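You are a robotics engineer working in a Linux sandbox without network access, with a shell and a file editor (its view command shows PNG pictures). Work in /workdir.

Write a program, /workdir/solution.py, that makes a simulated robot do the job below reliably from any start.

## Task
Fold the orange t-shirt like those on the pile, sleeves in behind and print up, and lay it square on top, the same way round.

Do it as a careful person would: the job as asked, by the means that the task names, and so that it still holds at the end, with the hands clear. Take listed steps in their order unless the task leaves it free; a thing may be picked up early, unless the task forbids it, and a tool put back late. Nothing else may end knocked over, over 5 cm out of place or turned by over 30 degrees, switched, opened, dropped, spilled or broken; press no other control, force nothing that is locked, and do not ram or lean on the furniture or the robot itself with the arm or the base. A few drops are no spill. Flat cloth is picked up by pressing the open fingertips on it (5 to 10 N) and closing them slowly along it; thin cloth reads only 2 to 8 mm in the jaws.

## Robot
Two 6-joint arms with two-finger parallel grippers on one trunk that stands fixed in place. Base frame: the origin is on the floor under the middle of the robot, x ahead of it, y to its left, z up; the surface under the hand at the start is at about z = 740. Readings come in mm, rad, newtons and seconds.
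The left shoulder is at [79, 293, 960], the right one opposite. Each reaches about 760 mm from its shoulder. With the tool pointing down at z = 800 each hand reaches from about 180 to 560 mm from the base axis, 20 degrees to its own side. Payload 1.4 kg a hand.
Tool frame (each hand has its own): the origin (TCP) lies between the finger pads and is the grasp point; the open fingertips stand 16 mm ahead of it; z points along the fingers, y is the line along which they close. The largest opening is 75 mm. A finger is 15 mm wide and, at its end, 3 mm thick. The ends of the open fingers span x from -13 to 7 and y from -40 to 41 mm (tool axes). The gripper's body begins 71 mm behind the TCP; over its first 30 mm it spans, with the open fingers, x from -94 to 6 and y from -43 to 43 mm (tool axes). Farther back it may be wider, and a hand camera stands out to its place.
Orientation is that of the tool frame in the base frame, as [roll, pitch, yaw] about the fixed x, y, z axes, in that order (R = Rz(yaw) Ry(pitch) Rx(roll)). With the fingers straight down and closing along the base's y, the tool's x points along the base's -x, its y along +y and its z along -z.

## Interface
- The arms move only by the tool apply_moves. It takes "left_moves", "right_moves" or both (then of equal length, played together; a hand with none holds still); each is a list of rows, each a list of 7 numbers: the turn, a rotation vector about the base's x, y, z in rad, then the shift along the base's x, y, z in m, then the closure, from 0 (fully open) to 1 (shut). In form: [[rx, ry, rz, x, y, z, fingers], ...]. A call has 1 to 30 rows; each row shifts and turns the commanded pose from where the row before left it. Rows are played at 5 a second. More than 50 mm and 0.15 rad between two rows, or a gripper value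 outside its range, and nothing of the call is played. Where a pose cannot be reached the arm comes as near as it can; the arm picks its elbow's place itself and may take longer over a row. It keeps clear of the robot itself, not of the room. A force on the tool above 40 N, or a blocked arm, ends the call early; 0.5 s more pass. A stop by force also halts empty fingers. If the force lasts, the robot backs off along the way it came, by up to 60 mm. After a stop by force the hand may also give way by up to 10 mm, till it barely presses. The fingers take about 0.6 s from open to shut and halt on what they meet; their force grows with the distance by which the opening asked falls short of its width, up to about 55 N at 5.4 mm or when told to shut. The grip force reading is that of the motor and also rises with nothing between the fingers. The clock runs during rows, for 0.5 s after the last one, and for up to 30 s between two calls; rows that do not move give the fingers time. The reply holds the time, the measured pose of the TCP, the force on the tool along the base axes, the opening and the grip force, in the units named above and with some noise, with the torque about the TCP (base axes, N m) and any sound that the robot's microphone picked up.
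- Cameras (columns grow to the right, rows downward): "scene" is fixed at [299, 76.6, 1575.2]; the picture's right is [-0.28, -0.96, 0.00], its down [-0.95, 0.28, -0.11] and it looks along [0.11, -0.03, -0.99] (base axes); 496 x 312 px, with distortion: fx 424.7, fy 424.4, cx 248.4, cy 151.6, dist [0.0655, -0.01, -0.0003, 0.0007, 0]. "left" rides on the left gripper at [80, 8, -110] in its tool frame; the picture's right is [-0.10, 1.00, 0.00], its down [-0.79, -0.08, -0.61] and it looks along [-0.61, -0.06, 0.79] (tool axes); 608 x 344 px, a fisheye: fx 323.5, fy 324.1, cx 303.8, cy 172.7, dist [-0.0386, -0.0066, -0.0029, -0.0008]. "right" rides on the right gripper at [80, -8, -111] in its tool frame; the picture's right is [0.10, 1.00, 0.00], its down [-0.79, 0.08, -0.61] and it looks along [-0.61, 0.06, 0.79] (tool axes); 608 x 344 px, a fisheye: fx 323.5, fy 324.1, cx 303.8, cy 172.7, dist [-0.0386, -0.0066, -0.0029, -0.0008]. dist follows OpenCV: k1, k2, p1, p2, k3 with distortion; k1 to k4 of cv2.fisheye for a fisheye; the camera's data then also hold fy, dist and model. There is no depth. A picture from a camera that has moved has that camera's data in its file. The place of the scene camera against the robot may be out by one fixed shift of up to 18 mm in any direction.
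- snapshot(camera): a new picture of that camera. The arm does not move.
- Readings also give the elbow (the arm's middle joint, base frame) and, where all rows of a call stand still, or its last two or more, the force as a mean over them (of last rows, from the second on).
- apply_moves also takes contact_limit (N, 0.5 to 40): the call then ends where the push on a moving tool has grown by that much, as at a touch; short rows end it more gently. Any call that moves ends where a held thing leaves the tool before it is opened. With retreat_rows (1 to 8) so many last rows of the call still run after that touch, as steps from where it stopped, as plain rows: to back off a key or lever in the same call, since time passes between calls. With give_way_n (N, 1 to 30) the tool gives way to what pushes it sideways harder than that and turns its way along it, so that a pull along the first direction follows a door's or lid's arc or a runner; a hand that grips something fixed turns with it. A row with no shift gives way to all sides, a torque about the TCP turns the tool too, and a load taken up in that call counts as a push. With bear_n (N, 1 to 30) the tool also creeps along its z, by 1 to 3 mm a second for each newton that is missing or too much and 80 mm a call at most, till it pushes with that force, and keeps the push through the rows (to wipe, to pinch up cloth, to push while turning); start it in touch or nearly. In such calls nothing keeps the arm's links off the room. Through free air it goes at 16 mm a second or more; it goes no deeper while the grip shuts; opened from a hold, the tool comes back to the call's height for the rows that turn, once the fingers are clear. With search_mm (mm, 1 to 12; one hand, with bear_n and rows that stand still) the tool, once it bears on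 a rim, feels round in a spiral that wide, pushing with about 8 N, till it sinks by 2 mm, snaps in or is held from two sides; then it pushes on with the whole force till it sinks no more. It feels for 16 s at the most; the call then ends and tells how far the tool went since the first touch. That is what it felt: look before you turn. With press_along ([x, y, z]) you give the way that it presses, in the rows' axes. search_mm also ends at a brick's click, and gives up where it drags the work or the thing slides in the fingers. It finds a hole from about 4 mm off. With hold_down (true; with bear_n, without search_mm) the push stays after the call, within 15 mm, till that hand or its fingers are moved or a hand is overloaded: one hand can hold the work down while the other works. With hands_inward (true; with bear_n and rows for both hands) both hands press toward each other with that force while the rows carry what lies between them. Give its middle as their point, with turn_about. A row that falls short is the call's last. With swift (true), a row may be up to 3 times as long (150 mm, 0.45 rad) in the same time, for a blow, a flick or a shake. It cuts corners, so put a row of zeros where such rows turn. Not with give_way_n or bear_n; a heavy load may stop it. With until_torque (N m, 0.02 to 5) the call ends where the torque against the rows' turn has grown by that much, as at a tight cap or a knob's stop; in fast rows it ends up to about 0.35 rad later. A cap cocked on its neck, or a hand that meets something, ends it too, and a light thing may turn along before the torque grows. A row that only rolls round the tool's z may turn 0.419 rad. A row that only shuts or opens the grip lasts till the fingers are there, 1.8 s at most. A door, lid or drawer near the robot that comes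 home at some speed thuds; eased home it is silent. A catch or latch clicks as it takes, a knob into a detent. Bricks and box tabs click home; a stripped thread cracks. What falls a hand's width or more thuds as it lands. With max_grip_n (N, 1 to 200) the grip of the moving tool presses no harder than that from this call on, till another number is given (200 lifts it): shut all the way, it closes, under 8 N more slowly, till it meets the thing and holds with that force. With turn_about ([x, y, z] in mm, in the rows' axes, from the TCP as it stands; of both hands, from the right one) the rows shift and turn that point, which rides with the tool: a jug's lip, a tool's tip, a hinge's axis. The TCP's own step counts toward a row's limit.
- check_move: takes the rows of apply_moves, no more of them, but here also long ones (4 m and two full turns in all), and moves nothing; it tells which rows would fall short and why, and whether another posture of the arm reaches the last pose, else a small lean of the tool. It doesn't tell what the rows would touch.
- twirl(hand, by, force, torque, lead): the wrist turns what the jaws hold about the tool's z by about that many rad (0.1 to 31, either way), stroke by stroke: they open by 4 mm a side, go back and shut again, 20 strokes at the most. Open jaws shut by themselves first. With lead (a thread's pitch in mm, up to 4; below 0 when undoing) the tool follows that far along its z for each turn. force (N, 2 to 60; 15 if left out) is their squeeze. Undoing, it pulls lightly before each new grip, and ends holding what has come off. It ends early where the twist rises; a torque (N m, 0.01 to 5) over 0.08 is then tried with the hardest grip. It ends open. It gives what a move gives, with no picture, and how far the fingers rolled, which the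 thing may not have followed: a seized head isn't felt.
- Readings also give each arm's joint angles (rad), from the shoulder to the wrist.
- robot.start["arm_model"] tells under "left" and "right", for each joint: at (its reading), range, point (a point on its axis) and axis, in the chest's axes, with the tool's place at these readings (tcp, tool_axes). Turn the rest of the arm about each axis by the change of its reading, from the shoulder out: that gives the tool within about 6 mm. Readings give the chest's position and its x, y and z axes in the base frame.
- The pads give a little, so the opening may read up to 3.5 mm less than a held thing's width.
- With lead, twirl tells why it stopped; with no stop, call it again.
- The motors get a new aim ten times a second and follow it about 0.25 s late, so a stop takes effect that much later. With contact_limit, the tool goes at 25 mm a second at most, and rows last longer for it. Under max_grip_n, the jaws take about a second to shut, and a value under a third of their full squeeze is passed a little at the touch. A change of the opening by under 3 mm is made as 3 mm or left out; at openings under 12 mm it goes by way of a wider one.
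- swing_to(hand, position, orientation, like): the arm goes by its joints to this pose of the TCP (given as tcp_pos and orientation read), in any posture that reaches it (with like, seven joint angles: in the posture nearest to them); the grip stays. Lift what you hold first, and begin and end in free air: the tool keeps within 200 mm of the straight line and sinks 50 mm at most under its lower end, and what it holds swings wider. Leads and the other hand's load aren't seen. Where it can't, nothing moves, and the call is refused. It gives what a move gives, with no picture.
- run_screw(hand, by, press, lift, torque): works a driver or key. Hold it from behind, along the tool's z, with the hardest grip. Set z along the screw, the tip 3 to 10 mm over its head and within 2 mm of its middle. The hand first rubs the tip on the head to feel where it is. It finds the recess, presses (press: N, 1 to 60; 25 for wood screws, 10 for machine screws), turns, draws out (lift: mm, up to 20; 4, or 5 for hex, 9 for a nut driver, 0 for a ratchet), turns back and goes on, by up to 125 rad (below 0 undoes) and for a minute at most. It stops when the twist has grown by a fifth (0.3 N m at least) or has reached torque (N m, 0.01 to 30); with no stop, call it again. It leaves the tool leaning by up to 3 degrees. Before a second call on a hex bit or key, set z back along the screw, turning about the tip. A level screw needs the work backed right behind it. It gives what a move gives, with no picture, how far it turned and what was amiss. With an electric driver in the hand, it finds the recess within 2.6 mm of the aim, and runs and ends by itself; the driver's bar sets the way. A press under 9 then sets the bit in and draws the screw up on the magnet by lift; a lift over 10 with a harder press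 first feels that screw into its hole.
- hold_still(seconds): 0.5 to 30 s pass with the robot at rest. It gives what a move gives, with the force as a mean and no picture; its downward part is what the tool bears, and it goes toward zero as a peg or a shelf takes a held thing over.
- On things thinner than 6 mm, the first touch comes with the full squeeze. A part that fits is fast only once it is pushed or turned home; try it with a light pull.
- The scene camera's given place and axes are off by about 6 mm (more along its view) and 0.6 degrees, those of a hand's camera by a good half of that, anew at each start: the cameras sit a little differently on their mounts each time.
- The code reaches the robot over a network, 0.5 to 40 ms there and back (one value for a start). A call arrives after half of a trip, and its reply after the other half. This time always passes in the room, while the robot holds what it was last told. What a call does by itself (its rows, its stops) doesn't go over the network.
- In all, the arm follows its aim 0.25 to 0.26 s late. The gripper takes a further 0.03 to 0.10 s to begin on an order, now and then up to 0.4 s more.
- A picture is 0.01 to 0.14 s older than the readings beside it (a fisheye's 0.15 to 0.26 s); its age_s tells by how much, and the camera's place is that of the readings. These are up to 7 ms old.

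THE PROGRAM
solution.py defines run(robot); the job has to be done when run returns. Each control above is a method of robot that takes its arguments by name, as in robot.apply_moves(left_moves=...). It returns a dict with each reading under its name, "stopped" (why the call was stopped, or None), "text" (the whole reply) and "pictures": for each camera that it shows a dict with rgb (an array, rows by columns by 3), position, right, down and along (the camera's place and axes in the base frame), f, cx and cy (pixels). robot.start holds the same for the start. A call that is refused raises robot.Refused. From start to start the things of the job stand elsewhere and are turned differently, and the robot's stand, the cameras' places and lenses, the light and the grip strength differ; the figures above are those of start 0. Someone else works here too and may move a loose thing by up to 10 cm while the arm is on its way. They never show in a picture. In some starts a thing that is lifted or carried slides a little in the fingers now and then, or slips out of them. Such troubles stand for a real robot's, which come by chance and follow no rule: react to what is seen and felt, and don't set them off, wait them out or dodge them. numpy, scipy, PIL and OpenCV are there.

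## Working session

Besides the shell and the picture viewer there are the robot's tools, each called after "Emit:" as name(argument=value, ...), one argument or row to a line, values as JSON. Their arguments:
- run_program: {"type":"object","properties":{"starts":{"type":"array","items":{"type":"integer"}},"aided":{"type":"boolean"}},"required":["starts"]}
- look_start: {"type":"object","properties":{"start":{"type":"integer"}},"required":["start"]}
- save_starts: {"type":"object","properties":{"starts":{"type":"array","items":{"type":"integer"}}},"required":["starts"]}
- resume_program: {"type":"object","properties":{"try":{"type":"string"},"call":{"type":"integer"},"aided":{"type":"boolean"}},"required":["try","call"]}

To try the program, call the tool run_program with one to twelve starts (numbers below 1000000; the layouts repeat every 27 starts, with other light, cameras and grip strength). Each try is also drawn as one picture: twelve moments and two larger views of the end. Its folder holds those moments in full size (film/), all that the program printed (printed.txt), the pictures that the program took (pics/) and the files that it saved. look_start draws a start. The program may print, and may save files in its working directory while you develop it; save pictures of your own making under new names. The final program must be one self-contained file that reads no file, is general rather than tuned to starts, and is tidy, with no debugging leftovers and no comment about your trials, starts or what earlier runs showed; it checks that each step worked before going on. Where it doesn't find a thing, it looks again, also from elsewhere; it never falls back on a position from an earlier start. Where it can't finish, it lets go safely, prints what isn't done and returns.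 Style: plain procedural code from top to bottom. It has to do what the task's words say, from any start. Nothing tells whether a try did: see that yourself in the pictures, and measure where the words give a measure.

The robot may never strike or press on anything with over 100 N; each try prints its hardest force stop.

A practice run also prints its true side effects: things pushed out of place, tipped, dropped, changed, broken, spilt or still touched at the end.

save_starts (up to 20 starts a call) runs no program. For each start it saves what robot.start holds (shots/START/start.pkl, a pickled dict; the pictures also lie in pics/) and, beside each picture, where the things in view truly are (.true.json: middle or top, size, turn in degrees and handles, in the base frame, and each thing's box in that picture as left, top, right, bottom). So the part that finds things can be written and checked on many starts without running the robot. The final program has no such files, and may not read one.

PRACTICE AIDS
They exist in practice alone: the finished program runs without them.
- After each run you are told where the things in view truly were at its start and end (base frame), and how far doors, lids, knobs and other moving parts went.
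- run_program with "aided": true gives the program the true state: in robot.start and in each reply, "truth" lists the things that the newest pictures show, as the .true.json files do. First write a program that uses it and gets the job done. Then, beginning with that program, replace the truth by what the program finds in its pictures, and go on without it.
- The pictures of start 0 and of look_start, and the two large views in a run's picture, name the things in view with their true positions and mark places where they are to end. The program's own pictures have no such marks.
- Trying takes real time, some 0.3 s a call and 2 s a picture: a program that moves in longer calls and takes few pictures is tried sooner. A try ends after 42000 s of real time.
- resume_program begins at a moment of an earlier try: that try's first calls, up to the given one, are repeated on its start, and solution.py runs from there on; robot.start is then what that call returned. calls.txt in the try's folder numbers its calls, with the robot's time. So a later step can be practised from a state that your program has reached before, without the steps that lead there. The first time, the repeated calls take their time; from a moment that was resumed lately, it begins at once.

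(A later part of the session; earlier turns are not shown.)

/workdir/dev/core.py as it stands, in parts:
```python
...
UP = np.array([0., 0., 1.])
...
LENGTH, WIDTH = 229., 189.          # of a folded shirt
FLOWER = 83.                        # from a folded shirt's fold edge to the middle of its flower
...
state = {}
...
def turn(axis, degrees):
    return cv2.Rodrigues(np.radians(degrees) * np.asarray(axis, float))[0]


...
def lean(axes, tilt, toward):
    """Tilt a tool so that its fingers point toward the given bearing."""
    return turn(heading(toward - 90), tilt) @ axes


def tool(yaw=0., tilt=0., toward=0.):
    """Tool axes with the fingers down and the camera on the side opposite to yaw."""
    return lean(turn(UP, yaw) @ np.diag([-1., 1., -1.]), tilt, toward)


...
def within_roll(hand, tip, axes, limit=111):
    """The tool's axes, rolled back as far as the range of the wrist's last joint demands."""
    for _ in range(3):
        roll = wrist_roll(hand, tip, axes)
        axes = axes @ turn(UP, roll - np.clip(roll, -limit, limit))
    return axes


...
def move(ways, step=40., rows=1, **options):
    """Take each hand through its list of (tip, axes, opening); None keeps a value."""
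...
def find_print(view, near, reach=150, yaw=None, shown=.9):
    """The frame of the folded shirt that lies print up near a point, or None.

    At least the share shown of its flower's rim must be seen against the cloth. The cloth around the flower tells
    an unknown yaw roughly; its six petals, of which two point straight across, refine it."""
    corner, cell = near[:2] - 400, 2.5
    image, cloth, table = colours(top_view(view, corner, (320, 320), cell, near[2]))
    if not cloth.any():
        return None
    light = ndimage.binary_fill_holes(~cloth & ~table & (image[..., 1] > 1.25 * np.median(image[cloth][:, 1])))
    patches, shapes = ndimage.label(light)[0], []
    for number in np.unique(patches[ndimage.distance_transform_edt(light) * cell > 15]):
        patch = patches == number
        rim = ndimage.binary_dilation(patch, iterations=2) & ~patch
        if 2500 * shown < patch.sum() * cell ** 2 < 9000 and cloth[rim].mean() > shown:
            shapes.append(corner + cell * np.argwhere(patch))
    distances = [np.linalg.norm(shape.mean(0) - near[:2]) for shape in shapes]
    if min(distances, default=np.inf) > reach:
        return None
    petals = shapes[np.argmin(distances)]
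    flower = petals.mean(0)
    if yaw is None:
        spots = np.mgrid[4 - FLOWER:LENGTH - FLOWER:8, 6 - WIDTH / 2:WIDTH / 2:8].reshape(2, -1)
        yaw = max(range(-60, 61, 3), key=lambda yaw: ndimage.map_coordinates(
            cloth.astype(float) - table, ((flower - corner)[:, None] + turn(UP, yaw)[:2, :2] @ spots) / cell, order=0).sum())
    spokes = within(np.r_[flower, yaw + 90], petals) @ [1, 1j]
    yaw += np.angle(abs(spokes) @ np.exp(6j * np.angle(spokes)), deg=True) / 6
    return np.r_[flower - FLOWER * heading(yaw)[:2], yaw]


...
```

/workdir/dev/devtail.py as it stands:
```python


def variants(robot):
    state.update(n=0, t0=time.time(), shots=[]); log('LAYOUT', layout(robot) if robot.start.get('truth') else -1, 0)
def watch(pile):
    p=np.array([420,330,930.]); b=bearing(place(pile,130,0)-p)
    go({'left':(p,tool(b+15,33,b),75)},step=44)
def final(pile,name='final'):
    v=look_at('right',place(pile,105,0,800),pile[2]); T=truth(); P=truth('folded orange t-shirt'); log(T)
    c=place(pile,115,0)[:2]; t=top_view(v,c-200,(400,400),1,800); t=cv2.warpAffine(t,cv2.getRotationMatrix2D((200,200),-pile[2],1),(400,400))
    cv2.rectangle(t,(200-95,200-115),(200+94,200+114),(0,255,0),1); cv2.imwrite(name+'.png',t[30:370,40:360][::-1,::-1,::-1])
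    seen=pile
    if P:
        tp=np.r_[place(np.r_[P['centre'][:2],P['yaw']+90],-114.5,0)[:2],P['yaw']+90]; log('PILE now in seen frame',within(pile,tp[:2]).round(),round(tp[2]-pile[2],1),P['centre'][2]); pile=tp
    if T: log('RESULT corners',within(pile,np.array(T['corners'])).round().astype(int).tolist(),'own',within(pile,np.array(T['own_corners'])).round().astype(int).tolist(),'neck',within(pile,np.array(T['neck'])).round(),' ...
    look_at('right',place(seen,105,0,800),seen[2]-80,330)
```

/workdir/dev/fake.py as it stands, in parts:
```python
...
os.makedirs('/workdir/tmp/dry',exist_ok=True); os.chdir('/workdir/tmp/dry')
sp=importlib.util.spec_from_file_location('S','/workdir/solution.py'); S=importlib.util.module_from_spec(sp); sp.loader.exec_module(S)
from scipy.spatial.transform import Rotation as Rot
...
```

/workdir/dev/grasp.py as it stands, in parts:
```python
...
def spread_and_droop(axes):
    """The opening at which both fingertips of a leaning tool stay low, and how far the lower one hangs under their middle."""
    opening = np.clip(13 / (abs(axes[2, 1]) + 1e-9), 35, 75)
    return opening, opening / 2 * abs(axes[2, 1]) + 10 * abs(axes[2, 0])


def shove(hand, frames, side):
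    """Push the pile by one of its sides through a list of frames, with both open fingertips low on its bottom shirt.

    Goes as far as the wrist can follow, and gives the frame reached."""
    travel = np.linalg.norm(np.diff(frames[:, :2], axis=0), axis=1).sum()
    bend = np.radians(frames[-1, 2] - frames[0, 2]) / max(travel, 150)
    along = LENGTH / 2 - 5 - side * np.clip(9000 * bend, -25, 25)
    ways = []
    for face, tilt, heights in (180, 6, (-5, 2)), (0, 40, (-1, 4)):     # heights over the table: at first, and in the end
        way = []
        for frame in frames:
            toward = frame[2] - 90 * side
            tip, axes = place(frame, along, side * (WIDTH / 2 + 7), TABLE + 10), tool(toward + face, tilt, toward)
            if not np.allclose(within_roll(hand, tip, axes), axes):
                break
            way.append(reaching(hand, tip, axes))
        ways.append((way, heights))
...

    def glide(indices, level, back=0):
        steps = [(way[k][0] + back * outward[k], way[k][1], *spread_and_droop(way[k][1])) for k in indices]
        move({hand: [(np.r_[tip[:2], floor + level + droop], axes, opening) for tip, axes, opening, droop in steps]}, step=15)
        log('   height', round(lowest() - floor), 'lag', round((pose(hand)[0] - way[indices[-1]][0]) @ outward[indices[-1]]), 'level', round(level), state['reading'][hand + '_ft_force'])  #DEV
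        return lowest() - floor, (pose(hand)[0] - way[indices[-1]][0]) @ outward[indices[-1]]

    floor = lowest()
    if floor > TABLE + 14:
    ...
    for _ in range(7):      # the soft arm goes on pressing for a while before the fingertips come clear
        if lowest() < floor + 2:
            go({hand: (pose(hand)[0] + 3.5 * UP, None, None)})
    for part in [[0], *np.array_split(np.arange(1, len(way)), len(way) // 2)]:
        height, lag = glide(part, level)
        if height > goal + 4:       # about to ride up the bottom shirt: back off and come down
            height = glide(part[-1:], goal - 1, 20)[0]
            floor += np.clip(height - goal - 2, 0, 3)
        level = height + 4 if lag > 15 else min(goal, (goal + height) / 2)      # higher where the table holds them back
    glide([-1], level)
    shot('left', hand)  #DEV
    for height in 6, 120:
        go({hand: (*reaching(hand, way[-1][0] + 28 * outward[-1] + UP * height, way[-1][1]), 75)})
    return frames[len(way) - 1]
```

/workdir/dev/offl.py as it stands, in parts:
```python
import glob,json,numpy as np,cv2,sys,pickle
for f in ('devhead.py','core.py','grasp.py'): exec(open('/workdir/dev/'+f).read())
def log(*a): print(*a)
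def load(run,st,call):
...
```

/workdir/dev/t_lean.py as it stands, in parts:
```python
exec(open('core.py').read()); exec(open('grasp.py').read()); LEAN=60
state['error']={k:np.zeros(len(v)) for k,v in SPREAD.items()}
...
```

Emit:
run_program(
  starts=[14,16,23,25,518,519,18,21,24,20,521,15],
  aided=true,
)

```text
start 14: the program ran to its end; ended at 114 s after 110 calls; force stops 0; side effects: none; picture: runs/055_start14/film.png
truly, at the start (base frame, mm): orange t-shirt middle [477.0, 59.0, 742.0], its own corners (two of the hem, then the upper outer ends) [[273.0, -141.0, 742.0], [223.0, 189.0, 742.0], [552.0, 326.0, 743.0], [629.0, -173.0, 743.0]], the middle of its top edge [677.0, 90.0, 742.0], 100% lying open; folded orange t-shirt middle [509.0, -385.0, 771.0], turned -59.0 degrees; folded orange t-shirt middle [515.0, -380.0, 750.0], turned -62.0 degrees
truly, at the end (base frame, mm): orange t-shirt middle [477.0, 59.0, 742.0], its own corners (two of the hem, then the upper outer ends) [[273.0, -141.0, 742.0], [223.0, 189.0, 742.0], [552.0, 326.0, 743.0], [629.0, -173.0, 743.0]], the middle of its top edge [677.0, 90.0, 742.0], 100% lying open; folded orange t-shirt middle [513.0, -380.0, 771.0], turned -62.0 degrees; folded orange t-shirt middle [522.0, -380.0, 750.0], turned -62.0 degrees

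start 16: the program ran to its end; ended at 105 s after 96 calls; force stops 0; side effects: none; picture: runs/055_start16/film.png
truly, at the start (base frame, mm): orange t-shirt middle [455.0, -103.0, 742.0], its own corners (two of the hem, then the upper outer ends) [[219.0, -264.0, 742.0], [228.0, 69.0, 742.0], [577.0, 146.0, 743.0], [563.0, -358.0, 743.0]], the middle of its top edge [658.0, -108.0, 742.0], 100% lying open; folded orange t-shirt middle [421.0, -566.0, 771.0], turned -67.0 degrees; folded orange t-shirt middle [429.0, -559.0, 750.0], turned -69.0 degrees
truly, at the end (base frame, mm): orange t-shirt middle [455.0, -103.0, 742.0], its own corners (two of the hem, then the upper outer ends) [[219.0, -264.0, 742.0], [228.0, 69.0, 742.0], [577.0, 146.0, 743.0], [563.0, -358.0, 743.0]], the middle of its top edge [658.0, -108.0, 742.0], 100% lying open; folded orange t-shirt middle [421.0, -561.0, 771.0], turned -70.0 degrees; folded orange t-shirt middle [430.0, -559.0, 750.0], turned -70.0 degrees

start 23: the program ran to its end; ended at 123 s after 119 calls; force stops 0; side effects: none; picture: runs/055_start23/film.png
truly, at the start (base frame, mm): orange t-shirt middle [506.0, -62.0, 742.0], its own corners (two of the hem, then the upper outer ends) [[246.0, -180.0, 742.0], [312.0, 146.0, 742.0], [668.0, 163.0, 743.0], [569.0, -332.0, 743.0]], the middle of its top edge [705.0, -102.0, 742.0], 100% lying open; folded orange t-shirt middle [534.0, -561.0, 771.0], turned -72.0 degrees
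truly, at the end (base frame, mm): orange t-shirt middle [506.0, -62.0, 742.0], its own corners (two of the hem, then the upper outer ends) [[246.0, -180.0, 742.0], [312.0, 146.0, 742.0], [668.0, 163.0, 743.0], [569.0, -332.0, 743.0]], the middle of its top edge [705.0, -102.0, 742.0], 100% lying open; folded orange t-shirt middle [540.0, -555.0, 771.0], turned -75.0 degrees; folded orange t-shirt middle [545.0, -549.0, 750.0], turned -75.0 degrees

start 25: the program ran to its end; ended at 115 s after 114 calls; force stops 0; side effects: none; picture: runs/055_start25/film.png
truly, at the start (base frame, mm): orange t-shirt middle [443.0, -156.0, 742.0], its own corners (two of the hem, then the upper outer ends) [[200.0, -306.0, 742.0], [224.0, 26.0, 742.0], [575.0, 87.0, 743.0], [540.0, -416.0, 743.0]], the middle of its top edge [645.0, -171.0, 742.0], 100% lying open; folded orange t-shirt middle [346.0, -600.0, 771.0], turned -77.0 degrees; folded orange t-shirt middle [356.0, -588.0, 750.0], turned -79.0 degrees
truly, at the end (base frame, mm): orange t-shirt middle [443.0, -156.0, 742.0], its own corners (two of the hem, then the upper outer ends) [[200.0, -306.0, 742.0], [224.0, 26.0, 742.0], [575.0, 87.0, 743.0], [540.0, -416.0, 743.0]], the middle of its top edge [645.0, -171.0, 742.0], 100% lying open; folded orange t-shirt middle [346.0, -587.0, 771.0], turned -79.0 degrees; folded orange t-shirt middle [356.0, -581.0, 750.0], turned -80.0 degrees

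start 518: the program ran to its end; ended at 111 s after 105 calls; force stops 0; side effects: none; picture: runs/055_start518/film.png
truly, at the start (base frame, mm): orange t-shirt middle [528.0, -52.0, 742.0], its own corners (two of the hem, then the upper outer ends) [[305.0, -229.0, 742.0], [289.0, 104.0, 742.0], [631.0, 206.0, 743.0], [655.0, -298.0, 743.0]], the middle of its top edge [731.0, -42.0, 742.0], 100% lying open; folded orange t-shirt middle [410.0, -559.0, 771.0], turned -75.0 degrees; folded orange t-shirt middle [420.0, -547.0, 750.0], turned -78.0 degrees
truly, at the end (base frame, mm): orange t-shirt middle [528.0, -52.0, 742.0], its own corners (two of the hem, then the upper outer ends) [[305.0, -229.0, 742.0], [289.0, 104.0, 742.0], [631.0, 206.0, 743.0], [655.0, -298.0, 743.0]], the middle of its top edge [731.0, -42.0, 742.0], 100% lying open; folded orange t-shirt middle [417.0, -555.0, 771.0], turned -77.0 degrees; folded orange t-shirt middle [427.0, -548.0, 750.0], turned -79.0 degrees

start 519: the program ran to its end; ended at 141 s after 125 calls; force stops 1, the hardest at 40 N; side effects: none; picture: runs/055_start519/film.png
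truly, at the start (base frame, mm): orange t-shirt middle [473.0, 43.0, 742.0], its own corners (two of the hem, then the upper outer ends) [[268.0, -156.0, 742.0], [220.0, 174.0, 742.0], [550.0, 309.0, 743.0], [624.0, -190.0, 743.0]], the middle of its top edge [674.0, 73.0, 742.0], 100% lying open; folded orange t-shirt middle [395.0, -462.0, 771.0], turned -58.0 degrees; folded orange t-shirt middle [401.0, -457.0, 750.0], turned -61.0 degrees
truly, at the end (base frame, mm): orange t-shirt middle [473.0, 43.0, 742.0], its own corners (two of the hem, then the upper outer ends) [[268.0, -156.0, 742.0], [220.0, 174.0, 742.0], [550.0, 309.0, 743.0], [624.0, -190.0, 743.0]], the middle of its top edge [674.0, 73.0, 742.0], 100% lying open; folded orange t-shirt middle [394.0, -461.0, 771.0], turned -61.0 degrees; folded orange t-shirt middle [402.0, -461.0, 750.0], turned -61.0 degrees
While pushing the pile: a move was stopped (stopped in row 5 (right hand): the force on the tool passed its limit at 40 N (the readings are from after the stop); the commanded pose is now the measured one)

start 18: the program ran to its end; ended at 129 s after 122 calls; force stops 0; side effects: none; picture: runs/055_start18/film.png
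truly, at the start (base frame, mm): orange t-shirt middle [423.0, -15.0, 742.0], its own corners (two of the hem, then the upper outer ends) [[200.0, -192.0, 742.0], [184.0, 141.0, 742.0], [526.0, 243.0, 743.0], [550.0, -261.0, 743.0]], the middle of its top edge [626.0, -5.0, 742.0], 100% lying open; folded orange t-shirt middle [361.0, -506.0, 771.0], turned -63.0 degrees; folded orange t-shirt middle [367.0, -501.0, 750.0], turned -65.0 degrees
truly, at the end (base frame, mm): orange t-shirt middle [423.0, -15.0, 742.0], its own corners (two of the hem, then the upper outer ends) [[200.0, -192.0, 742.0], [184.0, 141.0, 742.0], [526.0, 243.0, 743.0], [550.0, -261.0, 743.0]], the middle of its top edge [626.0, -5.0, 742.0], 100% lying open; folded orange t-shirt middle [355.0, -498.0, 771.0], turned -67.0 degrees; folded orange t-shirt middle [363.0, -498.0, 750.0], turned -67.0 degrees

start 21: the program ran to its end; ended at 103 s after 97 calls; force stops 0; side effects: none; picture: runs/055_start21/film.png
truly, at the start (base frame, mm): orange t-shirt middle [463.0, -38.0, 742.0], its own corners (two of the hem, then the upper outer ends) [[237.0, -212.0, 742.0], [226.0, 121.0, 742.0], [570.0, 218.0, 743.0], [586.0, -286.0, 743.0]], the middle of its top edge [666.0, -31.0, 742.0], 100% lying open; folded orange t-shirt middle [392.0, -446.0, 771.0], turned -65.0 degrees; folded orange t-shirt middle [399.0, -440.0, 750.0], turned -68.0 degrees
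truly, at the end (base frame, mm): orange t-shirt middle [463.0, -38.0, 742.0], its own corners (two of the hem, then the upper outer ends) [[237.0, -212.0, 742.0], [226.0, 121.0, 742.0], [570.0, 218.0, 743.0], [586.0, -286.0, 743.0]], the middle of its top edge [666.0, -31.0, 742.0], 100% lying open; folded orange t-shirt middle [391.0, -445.0, 771.0], turned -68.0 degrees; folded orange t-shirt middle [398.0, -444.0, 750.0], turned -68.0 degrees

start 24: the program ran to its end; ended at 117 s after 112 calls; force stops 0; side effects: none; picture: runs/055_start24/film.png
truly, at the start (base frame, mm): orange t-shirt middle [520.0, -32.0, 742.0], its own corners (two of the hem, then the upper outer ends) [[335.0, -249.0, 742.0], [255.0, 74.0, 742.0], [571.0, 240.0, 743.0], [692.0, -250.0, 743.0]], the middle of its top edge [717.0, 16.0, 742.0], 100% lying open; folded orange t-shirt middle [492.0, -534.0, 771.0], turned -106.0 degrees; folded orange t-shirt middle [501.0, -533.0, 750.0], turned -109.0 degrees
truly, at the end (base frame, mm): orange t-shirt middle [520.0, -32.0, 742.0], its own corners (two of the hem, then the upper outer ends) [[335.0, -249.0, 742.0], [255.0, 74.0, 742.0], [571.0, 240.0, 743.0], [692.0, -250.0, 743.0]], the middle of its top edge [717.0, 16.0, 742.0], 100% lying open; folded orange t-shirt middle [497.0, -533.0, 771.0], turned -107.0 degrees; folded orange t-shirt middle [507.0, -539.0, 750.0], turned -108.0 degrees

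start 20: the program ran to its end; ended at 103 s after 103 calls; force stops 0; side effects: none; picture: runs/055_start20/film.png
truly, at the start (base frame, mm): orange t-shirt middle [451.0, -31.0, 742.0], its own corners (two of the hem, then the upper outer ends) [[255.0, -238.0, 742.0], [192.0, 89.0, 742.0], [515.0, 238.0, 743.0], [611.0, -257.0, 743.0]], the middle of its top edge [650.0, 7.0, 742.0], 100% lying open; folded orange t-shirt middle [424.0, -462.0, 771.0], turned -114.0 degrees; folded orange t-shirt middle [434.0, -458.0, 750.0], turned -116.0 degrees
truly, at the end (base frame, mm): orange t-shirt middle [451.0, -31.0, 742.0], its own corners (two of the hem, then the upper outer ends) [[255.0, -238.0, 742.0], [192.0, 89.0, 742.0], [515.0, 238.0, 743.0], [611.0, -257.0, 743.0]], the middle of its top edge [650.0, 7.0, 742.0], 100% lying open; folded orange t-shirt middle [424.0, -460.0, 771.0], turned -114.0 degrees; folded orange t-shirt middle [431.0, -460.0, 750.0], turned -116.0 degrees

start 521: the program ran to its end; ended at 110 s after 102 calls; force stops 0; side effects: none; picture: runs/055_start521/film.png
truly, at the start (base frame, mm): orange t-shirt middle [449.0, 44.0, 742.0], its own corners (two of the hem, then the upper outer ends) [[194.0, -84.0, 742.0], [246.0, 245.0, 742.0], [602.0, 276.0, 743.0], [523.0, -223.0, 743.0]], the middle of its top edge [649.0, 13.0, 742.0], 100% lying open; folded orange t-shirt middle [354.0, -437.0, 771.0], turned -69.0 degrees; folded orange t-shirt middle [362.0, -428.0, 750.0], turned -72.0 degrees
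truly, at the end (base frame, mm): orange t-shirt middle [449.0, 44.0, 742.0], its own corners (two of the hem, then the upper outer ends) [[194.0, -84.0, 742.0], [246.0, 245.0, 742.0], [602.0, 276.0, 743.0], [523.0, -223.0, 743.0]], the middle of its top edge [649.0, 13.0, 742.0], 100% lying open; folded orange t-shirt middle [346.0, -425.0, 771.0], turned -75.0 degrees; folded orange t-shirt middle [357.0, -421.0, 750.0], turned -76.0 degrees

start 15: the program ran to its end; ended at 84 s after 82 calls; force stops 0; side effects: none; picture: runs/055_start15/film.png
truly, at the start (base frame, mm): orange t-shirt middle [482.0, 17.0, 742.0], its own corners (two of the hem, then the upper outer ends) [[323.0, -220.0, 742.0], [207.0, 92.0, 742.0], [501.0, 294.0, 743.0], [677.0, -179.0, 743.0]], the middle of its top edge [672.0, 88.0, 742.0], 100% lying open; folded orange t-shirt middle [337.0, -405.0, 771.0], turned -73.0 degrees; folded orange t-shirt middle [346.0, -393.0, 750.0], turned -76.0 degrees
truly, at the end (base frame, mm): orange t-shirt middle [482.0, 17.0, 742.0], its own corners (two of the hem, then the upper outer ends) [[323.0, -220.0, 742.0], [207.0, 92.0, 742.0], [501.0, 294.0, 743.0], [677.0, -179.0, 743.0]], the middle of its top edge [672.0, 88.0, 742.0], 100% lying open; folded orange t-shirt middle [332.0, -381.0, 771.0], turned -79.0 degrees; folded orange t-shirt middle [342.0, -374.0, 750.0], turned -79.0 degrees
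```

```bash
cd /workdir; for s in 14 16 23 25 518 519 18 21 24 20 521 15; do echo "== $s"; grep -E "^(PILE|TROUBLE|PIECES|   height|   !!)" runs/055_start$s/log.txt | cut -c1-150 | awk '/^   height/{printf "%s/%s ", $2,$4; h=1; next} {if(h)print ""; h=0; print}'; done
```

```text
== 14
PIECES [([515, -380, 750], 28), ([509, -385, 771], 31)]
PILE error 15 -296 5.9
1/6 6/1 5/1 
PIECES [([501, -353, 750], 32), ([492, -351, 771], 33)]
PILE error -3 37 3.0
5/0 4/4 4/1 4/-1 
PILE error 4 3 -1.4
PIECES [([522, -380, 750], 28), ([513, -380, 771], 28)]
== 16
PIECES [([429, -559, 750], 21), ([421, -566, 771], 23)]
PILE error 132 -453 32.4
1/8 2/6 0/-2 2/-5 
PIECES [([405, -502, 750], 20), ([396, -501, 771], 21)]
PILE error 1 69 -1.6
3/0 1/4 4/1 4/-1 
PILE error 3 3 -2.1
PIECES [([430, -559, 750], 20), ([421, -561, 771], 20)]
== 23
PIECES [([543, -550, 750], 15), ([534, -561, 771], 18)]
PILE error -6 -462 -1.4
0/11 -1/7 -1/-1 
PIECES [([535, -515, 750], 16), ([526, -510, 771], 14)]
PILE error 0 49 -1.7
8/0 7/12 5/11 8/-1 3/12 -1/8 
PILE error 0 0 -2.1
PIECES [([545, -549, 750], 15), ([540, -555, 771], 15)]
== 25
PIECES [([356, -588, 750], 11), ([346, -600, 771], 13)]
PILE error 26 -498 20.2
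1/8 7/6 1/11 0/19 -2/-6 
PIECES [([345, -521, 750], 6), ([334, -524, 771], 7)]
PILE error 3 69 -6.3
4/-2 2/3 0/5 2/-1 
PILE error 4 7 -1.2
PIECES [([356, -581, 750], 10), ([346, -587, 771], 11)]
== 518
PIECES [([420, -547, 750], 12), ([410, -559, 771], 15)]
PILE error 87 -457 21.5
0/9 7/2 0/9 0/27 -1/-7 0/-2 0/-7 
PIECES [([388, -380, 750], 8), ([378, -386, 771], 9)]
PILE error 9 181 -5.4
0/5 1/2 2/-1 4/-2 5/2 6/1 6/0 
PILE error 8 2 -1.4
PIECES [([427, -548, 750], 11), ([417, -555, 771], 13)]
== 519
PIECES [([401, -457, 750], 29), ([395, -462, 771], 32)]
PILE error 103 -354 42.6
1/9 0/6 -1/-3 1/-2 1/0 1/-1 
PIECES [([364, -296, 750], 6), ([353, -303, 771], 6)]
PILE error 48 169 -25.0
1/7 1/7 1/8 
   !! stopped in row 5 (right hand): the force on the tool passed its limit at 40 N (the readings are from after the stop); the commanded pose is now 
TROUBLE a move was stopped (stopped in row 5 (right hand): the force on the tool passed its limit at 40 N (the readings are from after the stop); the 
PILE error 5 61 -15.8
2/-1 2/1 4/1 4/0 
PILE error -1 0 -1.9
PIECES [([402, -461, 750], 29), ([394, -461, 771], 29)]
== 18
PIECES [([367, -501, 750], 25), ([361, -506, 771], 27)]
PILE error 34 -410 32.8
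1/18 -1/-2 -1/-9 0/0 0/-2 
PIECES [([346, -380, 750], 2), ([335, -384, 771], 2)]
PILE error 32 126 -22.9
1/8 1/13 0/-3 1/-7 
PILE error 3 47 -13.2
4/0 1/1 3/1 2/1 
PILE error 0 6 -2.1
PIECES [([363, -498, 750], 23), ([355, -498, 771], 23)]
== 21
PIECES [([399, -440, 750], 22), ([392, -446, 771], 25)]
PILE error 73 -343 34.0
2/15 1/15 1/-13 
PIECES [([381, -395, 750], 18), ([373, -398, 771], 18)]
PILE error 4 52 -6.4
1/0 3/3 2/-1 3/-1 
PILE error -1 1 -2.1
PIECES [([398, -444, 750], 22), ([391, -445, 771], 22)]
== 24
PIECES [([501, -533, 750], -19), ([492, -534, 771], -16)]
PILE error -118 -394 -44.4
2/14 6/-2 0/1 3/-1 -1/-2 
PIECES [([518, -398, 750], 8), ([504, -404, 771], 9)]
PILE error -28 123 25.5
2/2 3/4 3/1 2/0 2/1 0/0 
PILE error 2 3 -0.3
PIECES [([507, -539, 750], -18), ([497, -533, 771], -17)]
== 20
PIECES [([434, -458, 750], -26), ([424, -462, 771], -24)]
PILE error -151 -294 -54.3
1/9 1/-1 5/0 4/0 
PIECES [([447, -406, 750], -11), ([438, -398, 771], -8)]
PILE error -13 64 16.2
0/8 2/-2 5/1 5/1 
PILE error -1 3 0.8
PIECES [([431, -460, 750], -26), ([424, -460, 771], -24)]
== 521
PIECES [([362, -428, 750], 18), ([354, -437, 771], 21)]
PILE error 37 -334 31.8
1/5 1/2 0/-2 2/-1 2/-1 
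PIECES [([350, -339, 750], 2), ([338, -341, 771], 2)]
PILE error 23 97 -18.9
0/12 0/10 1/-13 0/-2 0/-3 
PILE error -2 13 -8.0
PIECES [([357, -421, 750], 14), ([346, -425, 771], 15)]
== 15
PIECES [([346, -393, 750], 14), ([337, -405, 771], 17)]
PILE error 26 -299 26.9
1/11 2/9 2/-4 
PIECES [([342, -374, 750], 11), ([332, -381, 771], 11)]
PILE error 3 20 -3.6
PIECES [([342, -374, 750], 11), ([332, -381, 771], 11)]
```

```bash
cd /workdir; awk '/^PILE error/{c++} c==2' runs/055_start519/log.txt | grep -E "shove|glide|touch_down|height|!!" | cut -c1-130; for s in 25 518 18 21 521; do echo == $s; grep -E "^   height|PILE" runs/055_start$s/log.txt | cut -c1-70; done
```

```text
 c74 shove t=83/199 |r [ 320 -183  868] e=[ 1 -6 -2] re=1 tilt=5 op=75.0
 c75 shove t=84/201 |r [ 326 -174  785] e=[6 3 5] re=1 tilt=6 op=75.0
 c76 shove t=85/203 |r [ 320 -178  757] e=[ 0  0 -1] re=0 tilt=6 op=75.0
 c77 touch_down t=86/205 |r [ 320 -177  745] e=[  0   1 -13] re=0 tilt=6 op=75.0
 c78 touch_down t=88/209 |r [ 320 -177  739] e=[ 1  0 -6] re=0 tilt=6 op=75.0
 c79 touch_down t=89/212 |r [ 320 -177  739] e=[0 0 0] re=0 tilt=6 op=75.0
 c80 shove t=90/214 |r [ 320 -177  739] e=[ 0  0 -3] re=0 tilt=6 op=75.0
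 c81 shove t=91/215 |r [ 320 -177  739] e=[ 0  0 -3] re=0 tilt=6 op=75.0
 c82 shove t=91/216 |r [ 319 -178  739] e=[-1 -1 -3] re=0 tilt=6 op=75.0
 c83 shove t=92/218 |r [ 316 -180  740] e=[-3 -2 -3] re=1 tilt=7 op=75.0
 c84 shove t=93/219 |r [ 317 -180  744] e=[1 0 1] re=0 tilt=7 op=75.0
 c85 glide t=94/221 |r [ 322 -202  740] e=[0 7 6] re=0 tilt=6 op=75.0
   height 1 lag 7 level -5 [1.5, 4.9, -0.8]
 c86 glide t=95/225 |r [ 334 -241  741] e=[9 9 1] re=3 tilt=4 op=75.0
   height 1 lag 7 level 1 [0.8, 3.5, 1.2]
 c87 glide t=97/230 |r [ 331 -282  741] e=[ 6 10  1] re=2 tilt=5 op=74.8
   height 1 lag 8 level 2 [1.0, 9.6, 7.2]
 c88 glide t=98/234 |r [ 325 -329  741] e=[-1  5  0] re=1 tilt=7 op=75.0
   !! stopped in row 5 (right hand): the force on the tool passed its limit at 40 N (the readings are from after the stop); the co
== 25
PILE error 26 -498 20.2
   height 1 lag 8 level -5 [-5.1, 5.9, 0.1]
   height 7 lag 6 level 1 [4.0, -7.5, -1.1]
   height 1 lag 11 level 1 [-4.8, 7.7, -0.3]
   height 0 lag 19 level 2 [4.8, -9.2, 1.5]
   height -2 lag -6 level 4 [2.9, -6.8, 0.0]
PILE error 3 69 -6.3
   height 4 lag -2 level -1 [0.1, 0.7, 2.0]
   height 2 lag 3 level 4 [0.1, 1.9, 1.8]
   height 0 lag 5 level 3 [-1.1, 2.3, 2.1]
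   height 2 lag -1 level 2 [-2.9, 1.1, -0.7]
PILE error 4 7 -1.2
== 518
PILE error 87 -457 21.5
   height 0 lag 9 level -5 [-4.9, 5.4, -0.3]
   height 7 lag 2 level 1 [2.4, -4.5, 0.4]
   height 0 lag 9 level 1 [-5.4, 7.0, 2.0]
   height 0 lag 27 level 1 [4.7, -9.1, 2.3]
   height -1 lag -7 level 4 [4.3, -7.3, 1.2]
   height 0 lag -2 level 1 [3.8, -6.9, 0.6]
   height 0 lag -7 level 1 [2.2, -2.8, 0.4]
PILE error 9 181 -5.4
   height 0 lag 5 level -1 [3.1, 4.8, -2.4]
   height 1 lag 2 level 2 [2.8, 2.4, -1.8]
   height 2 lag -1 level 3 [2.3, 1.7, -1.8]
   height 4 lag -2 level 3 [1.6, 2.8, -0.7]
   height 5 lag 2 level 4 [-1.8, 1.6, 1.0]
   height 6 lag 1 level 4 [-3.5, 1.0, 1.7]
   height 6 lag 0 level 4 [-4.4, 4.1, 4.9]
PILE error 8 2 -1.4
== 18
PILE error 34 -410 32.8
   height 1 lag 18 level -5 [6.6, -8.3, 1.8]
   height -1 lag -2 level 5 [4.1, -5.2, -0.3]
   height -1 lag -9 level 1 [5.0, -5.1, -2.9]
   height 0 lag 0 level 0 [2.0, -4.5, -3.0]
   height 0 lag -2 level 1 [0.9, -1.8, -1.2]
PILE error 32 126 -22.9
   height 1 lag 8 level -5 [1.2, 5.6, 3.7]
   height 1 lag 13 level 1 [2.1, 8.5, 6.8]
   height 0 lag -3 level 1 [1.3, 11.2, 10.2]
   height 1 lag -7 level 1 [-1.0, 4.0, 3.5]
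PILE error 3 47 -13.2
   height 4 lag 0 level -1 [0.3, 1.4, 1.6]
   height 1 lag 1 level 4 [0.8, 1.4, 1.0]
   height 3 lag 1 level 3 [-0.2, 2.5, 0.5]
   height 2 lag 1 level 3 [-1.8, 1.7, 2.2]
PILE error 0 6 -2.1
== 21
PILE error 73 -343 34.0
   height 2 lag 15 level -5 [-2.9, 1.9, 1.9]
   height 1 lag 15 level 2 [6.1, -6.5, 3.7]
   height 1 lag -13 level 5 [1.6, -3.2, 1.1]
PILE error 4 52 -6.4
   height 1 lag 0 level -1 [2.1, 2.1, -1.0]
   height 3 lag 3 level 3 [2.3, 4.1, -3.5]
   height 2 lag -1 level 3 [4.6, 2.7, -3.7]
   height 3 lag -1 level 3 [4.3, 2.1, -3.5]
PILE error -1 1 -2.1
== 521
PILE error 37 -334 31.8
   height 1 lag 5 level -5 [4.3, -6.7, -0.1]
   height 1 lag 2 level 2 [4.2, -6.2, -0.9]
   height 0 lag -2 level 1 [4.2, -4.5, -1.8]
   height 2 lag -1 level 1 [1.5, -3.6, 1.0]
   height 2 lag -1 level 2 [0.7, -0.7, -1.2]
PILE error 23 97 -18.9
   height 0 lag 12 level -5 [-0.7, 5.9, 5.2]
   height 0 lag 10 level 1 [1.8, 8.9, 4.7]
   height 1 lag -13 level 1 [1.3, 2.1, 2.2]
   height 0 lag -2 level 1 [0.7, 4.5, 3.2]
   height 0 lag -3 level 1 [-1.3, 2.3, 2.2]
PILE error -2 13 -8.0
```

```bash
cd /workdir/dev; python3 - <<'E'
s=open('grasp.py').read()
def rep(s,a,b):
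    assert s.count(a)==1,(a,s.count(a)); return s.replace(a,b)
s=rep(s,"(180, 6, (-5, 2)), (0, 40, (-1, 4))","(180, 6, (-3, 3)), (0, 40, (-1, 4))")
s=rep(s,"""        level = height + 4 if lag > 15 else min(goal, (goal + height) / 2)      # higher where the table holds them back
""","""        dragging = lag > 15 or state['reading'][hand + '_ft_force'][2] > 3.5
        level = height + 5 if dragging and height < goal + 1 else min(goal, (goal + height) / 2)
""")
open('grasp.py','w').write(s)
E
cat > strip.py <<'E'
import re
src=''.join(open('/workdir/dev/'+f).read() for f in ('core.py','grasp.py','main.py'))
lines=[l for l in src.split('\n') if not l.rstrip().endswith('#DEV')]
head='''"""Fold an open t-shirt like those on the pile and lay it on top of them, print up.

The shirt lies print down. Its sides are turned in and its hem is carried up to the collar; the packet is then turned
round, lifted by its open end and laid out on the pile. For that the pile is pushed to where both hands reach it, and
afterwards pushed back. Lengths are in mm and angles in degrees, in the base frame.
"""
'''
text=head+'\n'.join(lines).rstrip()+'\n'
text=re.sub(r'\n+(# -{20,} [^\n]*)\n+',r'\n\n\n\1\n\n',text)
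open('/workdir/solution.py','w').write(text)
E
python3 strip.py; python3 -m pyflakes ../solution.py 2>&1 | head; python3 -m pycodestyle --max-line-length=125 ../solution.py 2>&1 | head; awk 'length>122{print FILENAME":"FNR": "length}' ../solution.py; wc ../solution.py; python3 - <<'E'
import ast,re,builtins
src=open('/workdir/solution.py').read(); T=ast.parse(src)
top=[n.name for n in T.body if isinstance(n,(ast.FunctionDef,ast.ClassDef))]+[t.id for n in T.body if isinstance(n,ast.Assign) for x in n.targets for t in ast.walk(x) if isinstance(t,ast.Name) and isinstance(t.ctx,ast.Store)]
for n in top:
    if len(re.findall(r'\b'+n+r'\b',src))<2: print('unused',n)
imp={'cv2','np','ndimage','BPoly','least_squares','Rotation'}
for f in T.body:
    if isinstance(f,ast.FunctionDef):
        st={x.id for x in ast.walk(f) if isinstance(x,ast.Name) and isinstance(x.ctx,ast.Store)}|{a.arg for x in ast.walk(f) if isinstance(x,ast.arguments) for a in x.args+([x.kwarg] if x.kwarg else [])}|{x.name for x in ast.walk(f) if isinstance(x,(ast.FunctionDef,ast.ExceptHandler)) and x is not f and x.name}
        ld={x.id for x in ast.walk(f) if isinstance(x,ast.Name) and isinstance(x.ctx,ast.Load)}
        if st-ld-{'_'}: print(f.name,'unused locals',st-ld)
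        und=ld-st-set(top)-imp-set(dir(builtins))
        if und: print(f.name,'undefined',und)
print(sorted(set(re.findall(r"state(?:\.get\(|\[)'(\w+)'",src))))
E
```

```text
python3.13: No module named pyflakes
python3.13: No module named pycodestyle
../solution.py:480: 125
../solution.py:608: 125
../solution.py:724: 126
../solution.py:762: 126
 1156  7759 57878 ../solution.py
unused run
['error', 'flap', 'folded', 'home', 'laid', 'opening', 'pile', 'print', 'reading', 'robot', 'shirt', 'tints']
```

Emit:
save_starts(
  starts=[53],
)

```text
shots/53: start.pkl, pics/000_scene.true.json, pics/000_right.true.json, pics/000_left.true.json
```

```bash
cd /workdir; python3 - <<'E'
import json,glob,cv2,numpy as np
for f in glob.glob('shots/53/pics/*.true.json'):
    d=json.load(open(f)); 
    for x in (d if isinstance(d,list) else d.get('things',d)): print(f[-18:], {k:v for k,v in x.items() if k in('name','centre','yaw','own_corners')} if isinstance(x,dict) else x)
ims=[cv2.resize(cv2.imread(f),(600,350)) for f in sorted(glob.glob('shots/53/pics/*.png'))]
cv2.imwrite('tmp/m.png',np.hstack(ims))
E
sed -n '480p;608p;724p;762p' solution.py
```

```text
00_scene.true.json {'name': 'orange t-shirt', 'centre': [478.0, 73.0, 742.0], 'own_corners': [[247.0, -94.0, 742.0], [246.0, 239.0, 742.0], [592.0, 326.0, 743.0], [594.0, -179.0, 743.0]]}
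00_scene.true.json {'name': 'folded orange t-shirt', 'centre': [447.0, -450.0, 771.0], 'yaw': -92.0}
00_scene.true.json {'name': 'folded orange t-shirt', 'centre': [457.0, -449.0, 750.0], 'yaw': -94.0}
00_right.true.json {'name': 'orange t-shirt', 'centre': [478.0, 73.0, 742.0], 'own_corners': [[247.0, -94.0, 742.0], [246.0, 239.0, 742.0], [592.0, 326.0, 743.0], [594.0, -179.0, 743.0]]}
00_right.true.json {'name': 'folded orange t-shirt', 'centre': [447.0, -450.0, 771.0], 'yaw': -92.0}
00_right.true.json {'name': 'folded orange t-shirt', 'centre': [457.0, -449.0, 750.0], 'yaw': -94.0}
000_left.true.json {'name': 'orange t-shirt', 'centre': [478.0, 73.0, 742.0], 'own_corners': [[247.0, -94.0, 742.0], [246.0, 239.0, 742.0], [592.0, 326.0, 743.0], [594.0, -179.0, 743.0]]}
000_left.true.json {'name': 'folded orange t-shirt', 'centre': [447.0, -450.0, 771.0], 'yaw': -92.0}
000_left.true.json {'name': 'folded orange t-shirt', 'centre': [457.0, -449.0, 750.0], 'yaw': -94.0}
            cloth.astype(float) - table, ((flower - corner)[:, None] + turn(UP, yaw)[:2, :2] @ spots) / cell, order=0).sum())
    options = [within_roll(hand, tips[0], lean(tool(inward, 15, inward), tilt, toward)) for tilt in (62, 60, 58, 56, 64, 66)]
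    """The opening at which both fingertips of a leaning tool stay low, and how far the lower one hangs under their middle."""
        move({hand: [(np.r_[tip[:2], floor + level + droop], axes, opening) for tip, axes, opening, droop in steps]}, step=15)
```

View /workdir/tmp/m.png

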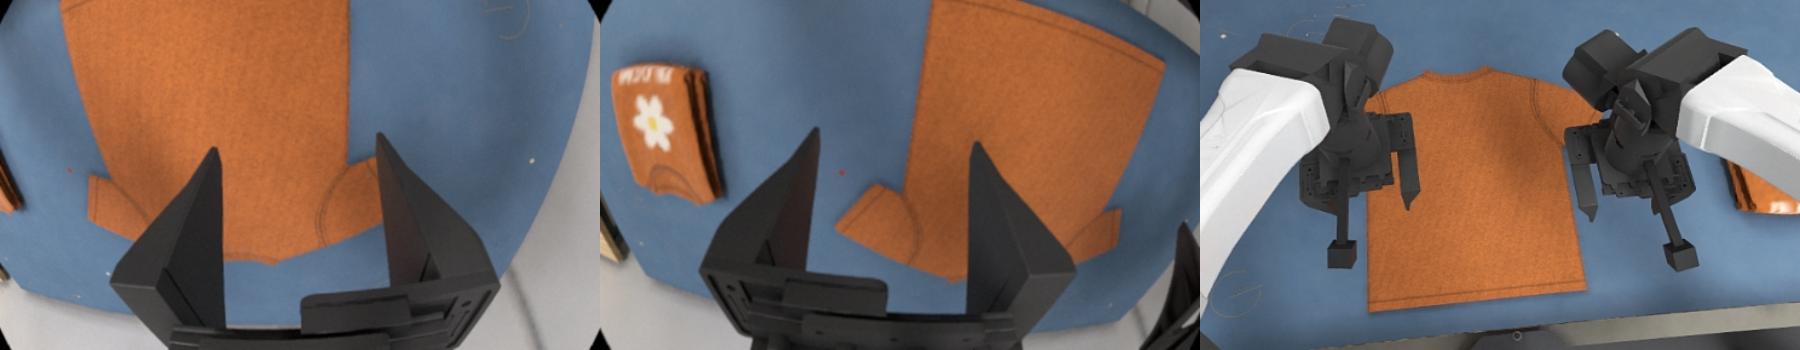

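```bash
cd /workdir/dev; python3 - <<'E'
def rep(s,a,b):
    assert s.count(a)==1,(a,s.count(a)); return s.replace(a,b)
s=open('core.py').read()
s=rep(s,"""        spots = np.mgrid[4 - FLOWER:LENGTH - FLOWER:8, 6 - WIDTH / 2:WIDTH / 2:8].reshape(2, -1)
        yaw = max(range(-60, 61, 3), key=lambda yaw: ndimage.map_coordinates(
            cloth.astype(float) - table, ((flower - corner)[:, None] + turn(UP, yaw)[:2, :2] @ spots) / cell, order=0).sum())
""","""        spots = np.mgrid[4 - FLOWER:LENGTH - FLOWER:8, 6 - WIDTH / 2:WIDTH / 2:8].reshape(2, -1) / cell
        votes, centre = cloth.astype(float) - table, (flower - corner)[:, None] / cell
        yaw = max((ndimage.map_coordinates(votes, centre + turn(UP, guess)[:2, :2] @ spots, order=0).sum(), guess)
                  for guess in range(-60, 61, 3))[1]
""")
open('core.py','w').write(s)
s=open('grasp.py').read()
s=rep(s,"""    options = [within_roll(hand, tips[0], lean(tool(inward, 15, inward), tilt, toward)) for tilt in (62, 60, 58, 56, 64, 66)]
""","""    options = [within_roll(hand, tips[0], lean(tool(inward, 15, inward), tilt, toward))
               for tilt in (62, 60, 58, 56, 64, 66)]
""")
s=rep(s,'''"""The opening at which both fingertips of a leaning tool stay low, and how far the lower one hangs under their middle."""''','''"""The opening that keeps both fingertips of a leaning tool low, and how far the lower one is below their middle."""''')
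s=rep(s,"""    def glide(indices, level, back=0):
        steps = [(way[k][0] + back * outward[k], way[k][1], *spread_and_droop(way[k][1])) for k in indices]
        move({hand: [(np.r_[tip[:2], floor + level + droop], axes, opening) for tip, axes, opening, droop in steps]}, step=15)
""","""    def glide(indices, level, back=0):
        steps = []
        for k in indices:
            (tip, axes), (opening, droop) = way[k], spread_and_droop(way[k][1])
            steps.append((np.r_[(tip + back * outward[k])[:2], floor + level + droop], axes, opening))
        move({hand: steps}, step=15)
""")
s=rep(s,"""    for face, tilt, heights in (180, 6, (-3, 3)), (0, 40, (-1, 4)):     # heights over the table: at first, and in the end
""","""    for face, tilt, heights in (180, 6, (-3, 3)), (0, 40, (-1, 4)):     # first and last aim over the table
""")
open('grasp.py','w').write(s)
E
sh mk.sh core.py grasp.py main.py devtail.py rhead.py; python3 dry.py 0 1 3 4 6 7 8 9 10 11 12 13 | sort | uniq -c; grep -c '??' ../tmp/dry/log.txt; python3 t_fp.py 052_start22 052_start23 052_start19 | cut -c1-90 | grep -v "None .*None .*None .*None" | head -20; sh mk.sh core.py grasp.py main.py devtail.py rhead.py e21.py
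```

```text
     12 The shirt lies folded on the pile.
19
22 c22   [ 184 -280    0]  None              [ 186 -273   -4]  None              0.00 
22 c25   [ 222 -334   52]  [ 190 -262   -4]  [ 190 -262   -4]  [ 186 -263   -5]  0.98 pile
22 c28   [ 235 -341   65]  [ 188 -259   -5]  [ 188 -259   -5]  [ 185 -262   -5]  0.96 pile
22 c33   [ 185 -280    0]  None              [ 186 -273   -4]  None              0.00 
22 c36   [ 228 -337   58]  [ 190 -260   -5]  [ 190 -260   -5]  [ 186 -263   -6]  0.97 pile
22 c39   [ 250 -346   75]  [ 188 -259   -5]  [ 188 -259   -5]  [ 185 -262   -5]  0.96 pile
22 c43   [ 221 -335   55]  [ 186 -261   -5]  [ 186 -261   -5]  [ 182 -264   -5]  0.94 
22 c136   [ 218 -330   50]  [ 188 -259   -5]  [ 188 -259   -5]  [ 185 -263   -5]  0.98 
22 c140   [ 222 -335   54]  [ 188 -260   -5]  [ 188 -260   -5]  [ 184 -264   -5]  0.96 
22 c144   [ 219 -333   52]  [ 187 -260   -5]  [ 187 -260   -5]  [ 184 -264   -5]  0.95 
22 c148   [ 212 -327   45]  [ 188 -261   -5]  [ 188 -261   -5]  [ 184 -265   -5]  0.96 
22 c171   None              None              [ 150 -130  -27]  None              0.00 
22 c175   [ 254  -96 -116]  [ 155 -118  -40]  [ 155 -118  -40]  [ 168 -124  -42]  0.72 
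22 c349 L None              None              [154 -68 -44]     None              0.00 
22 c353 L None              None              [151 -46 -40]     None              0.00 
22 c393 L None              None              [220 -45 -88]     None              0.00 
23 c46   None              [ 404 -586   22]  [ 404 -586   22]  [ 393 -595   22]  0.80 
23 c80   None              [ 404 -586   22]  [ 404 -586   22]  [ 393 -595   22]  0.81 
23 c114   None              [ 404 -586   23]  [ 404 -586   23]  [ 393 -594   21]  0.81 
19 c22   None              None              [ 339 -345   -9]  None              0.00 
```

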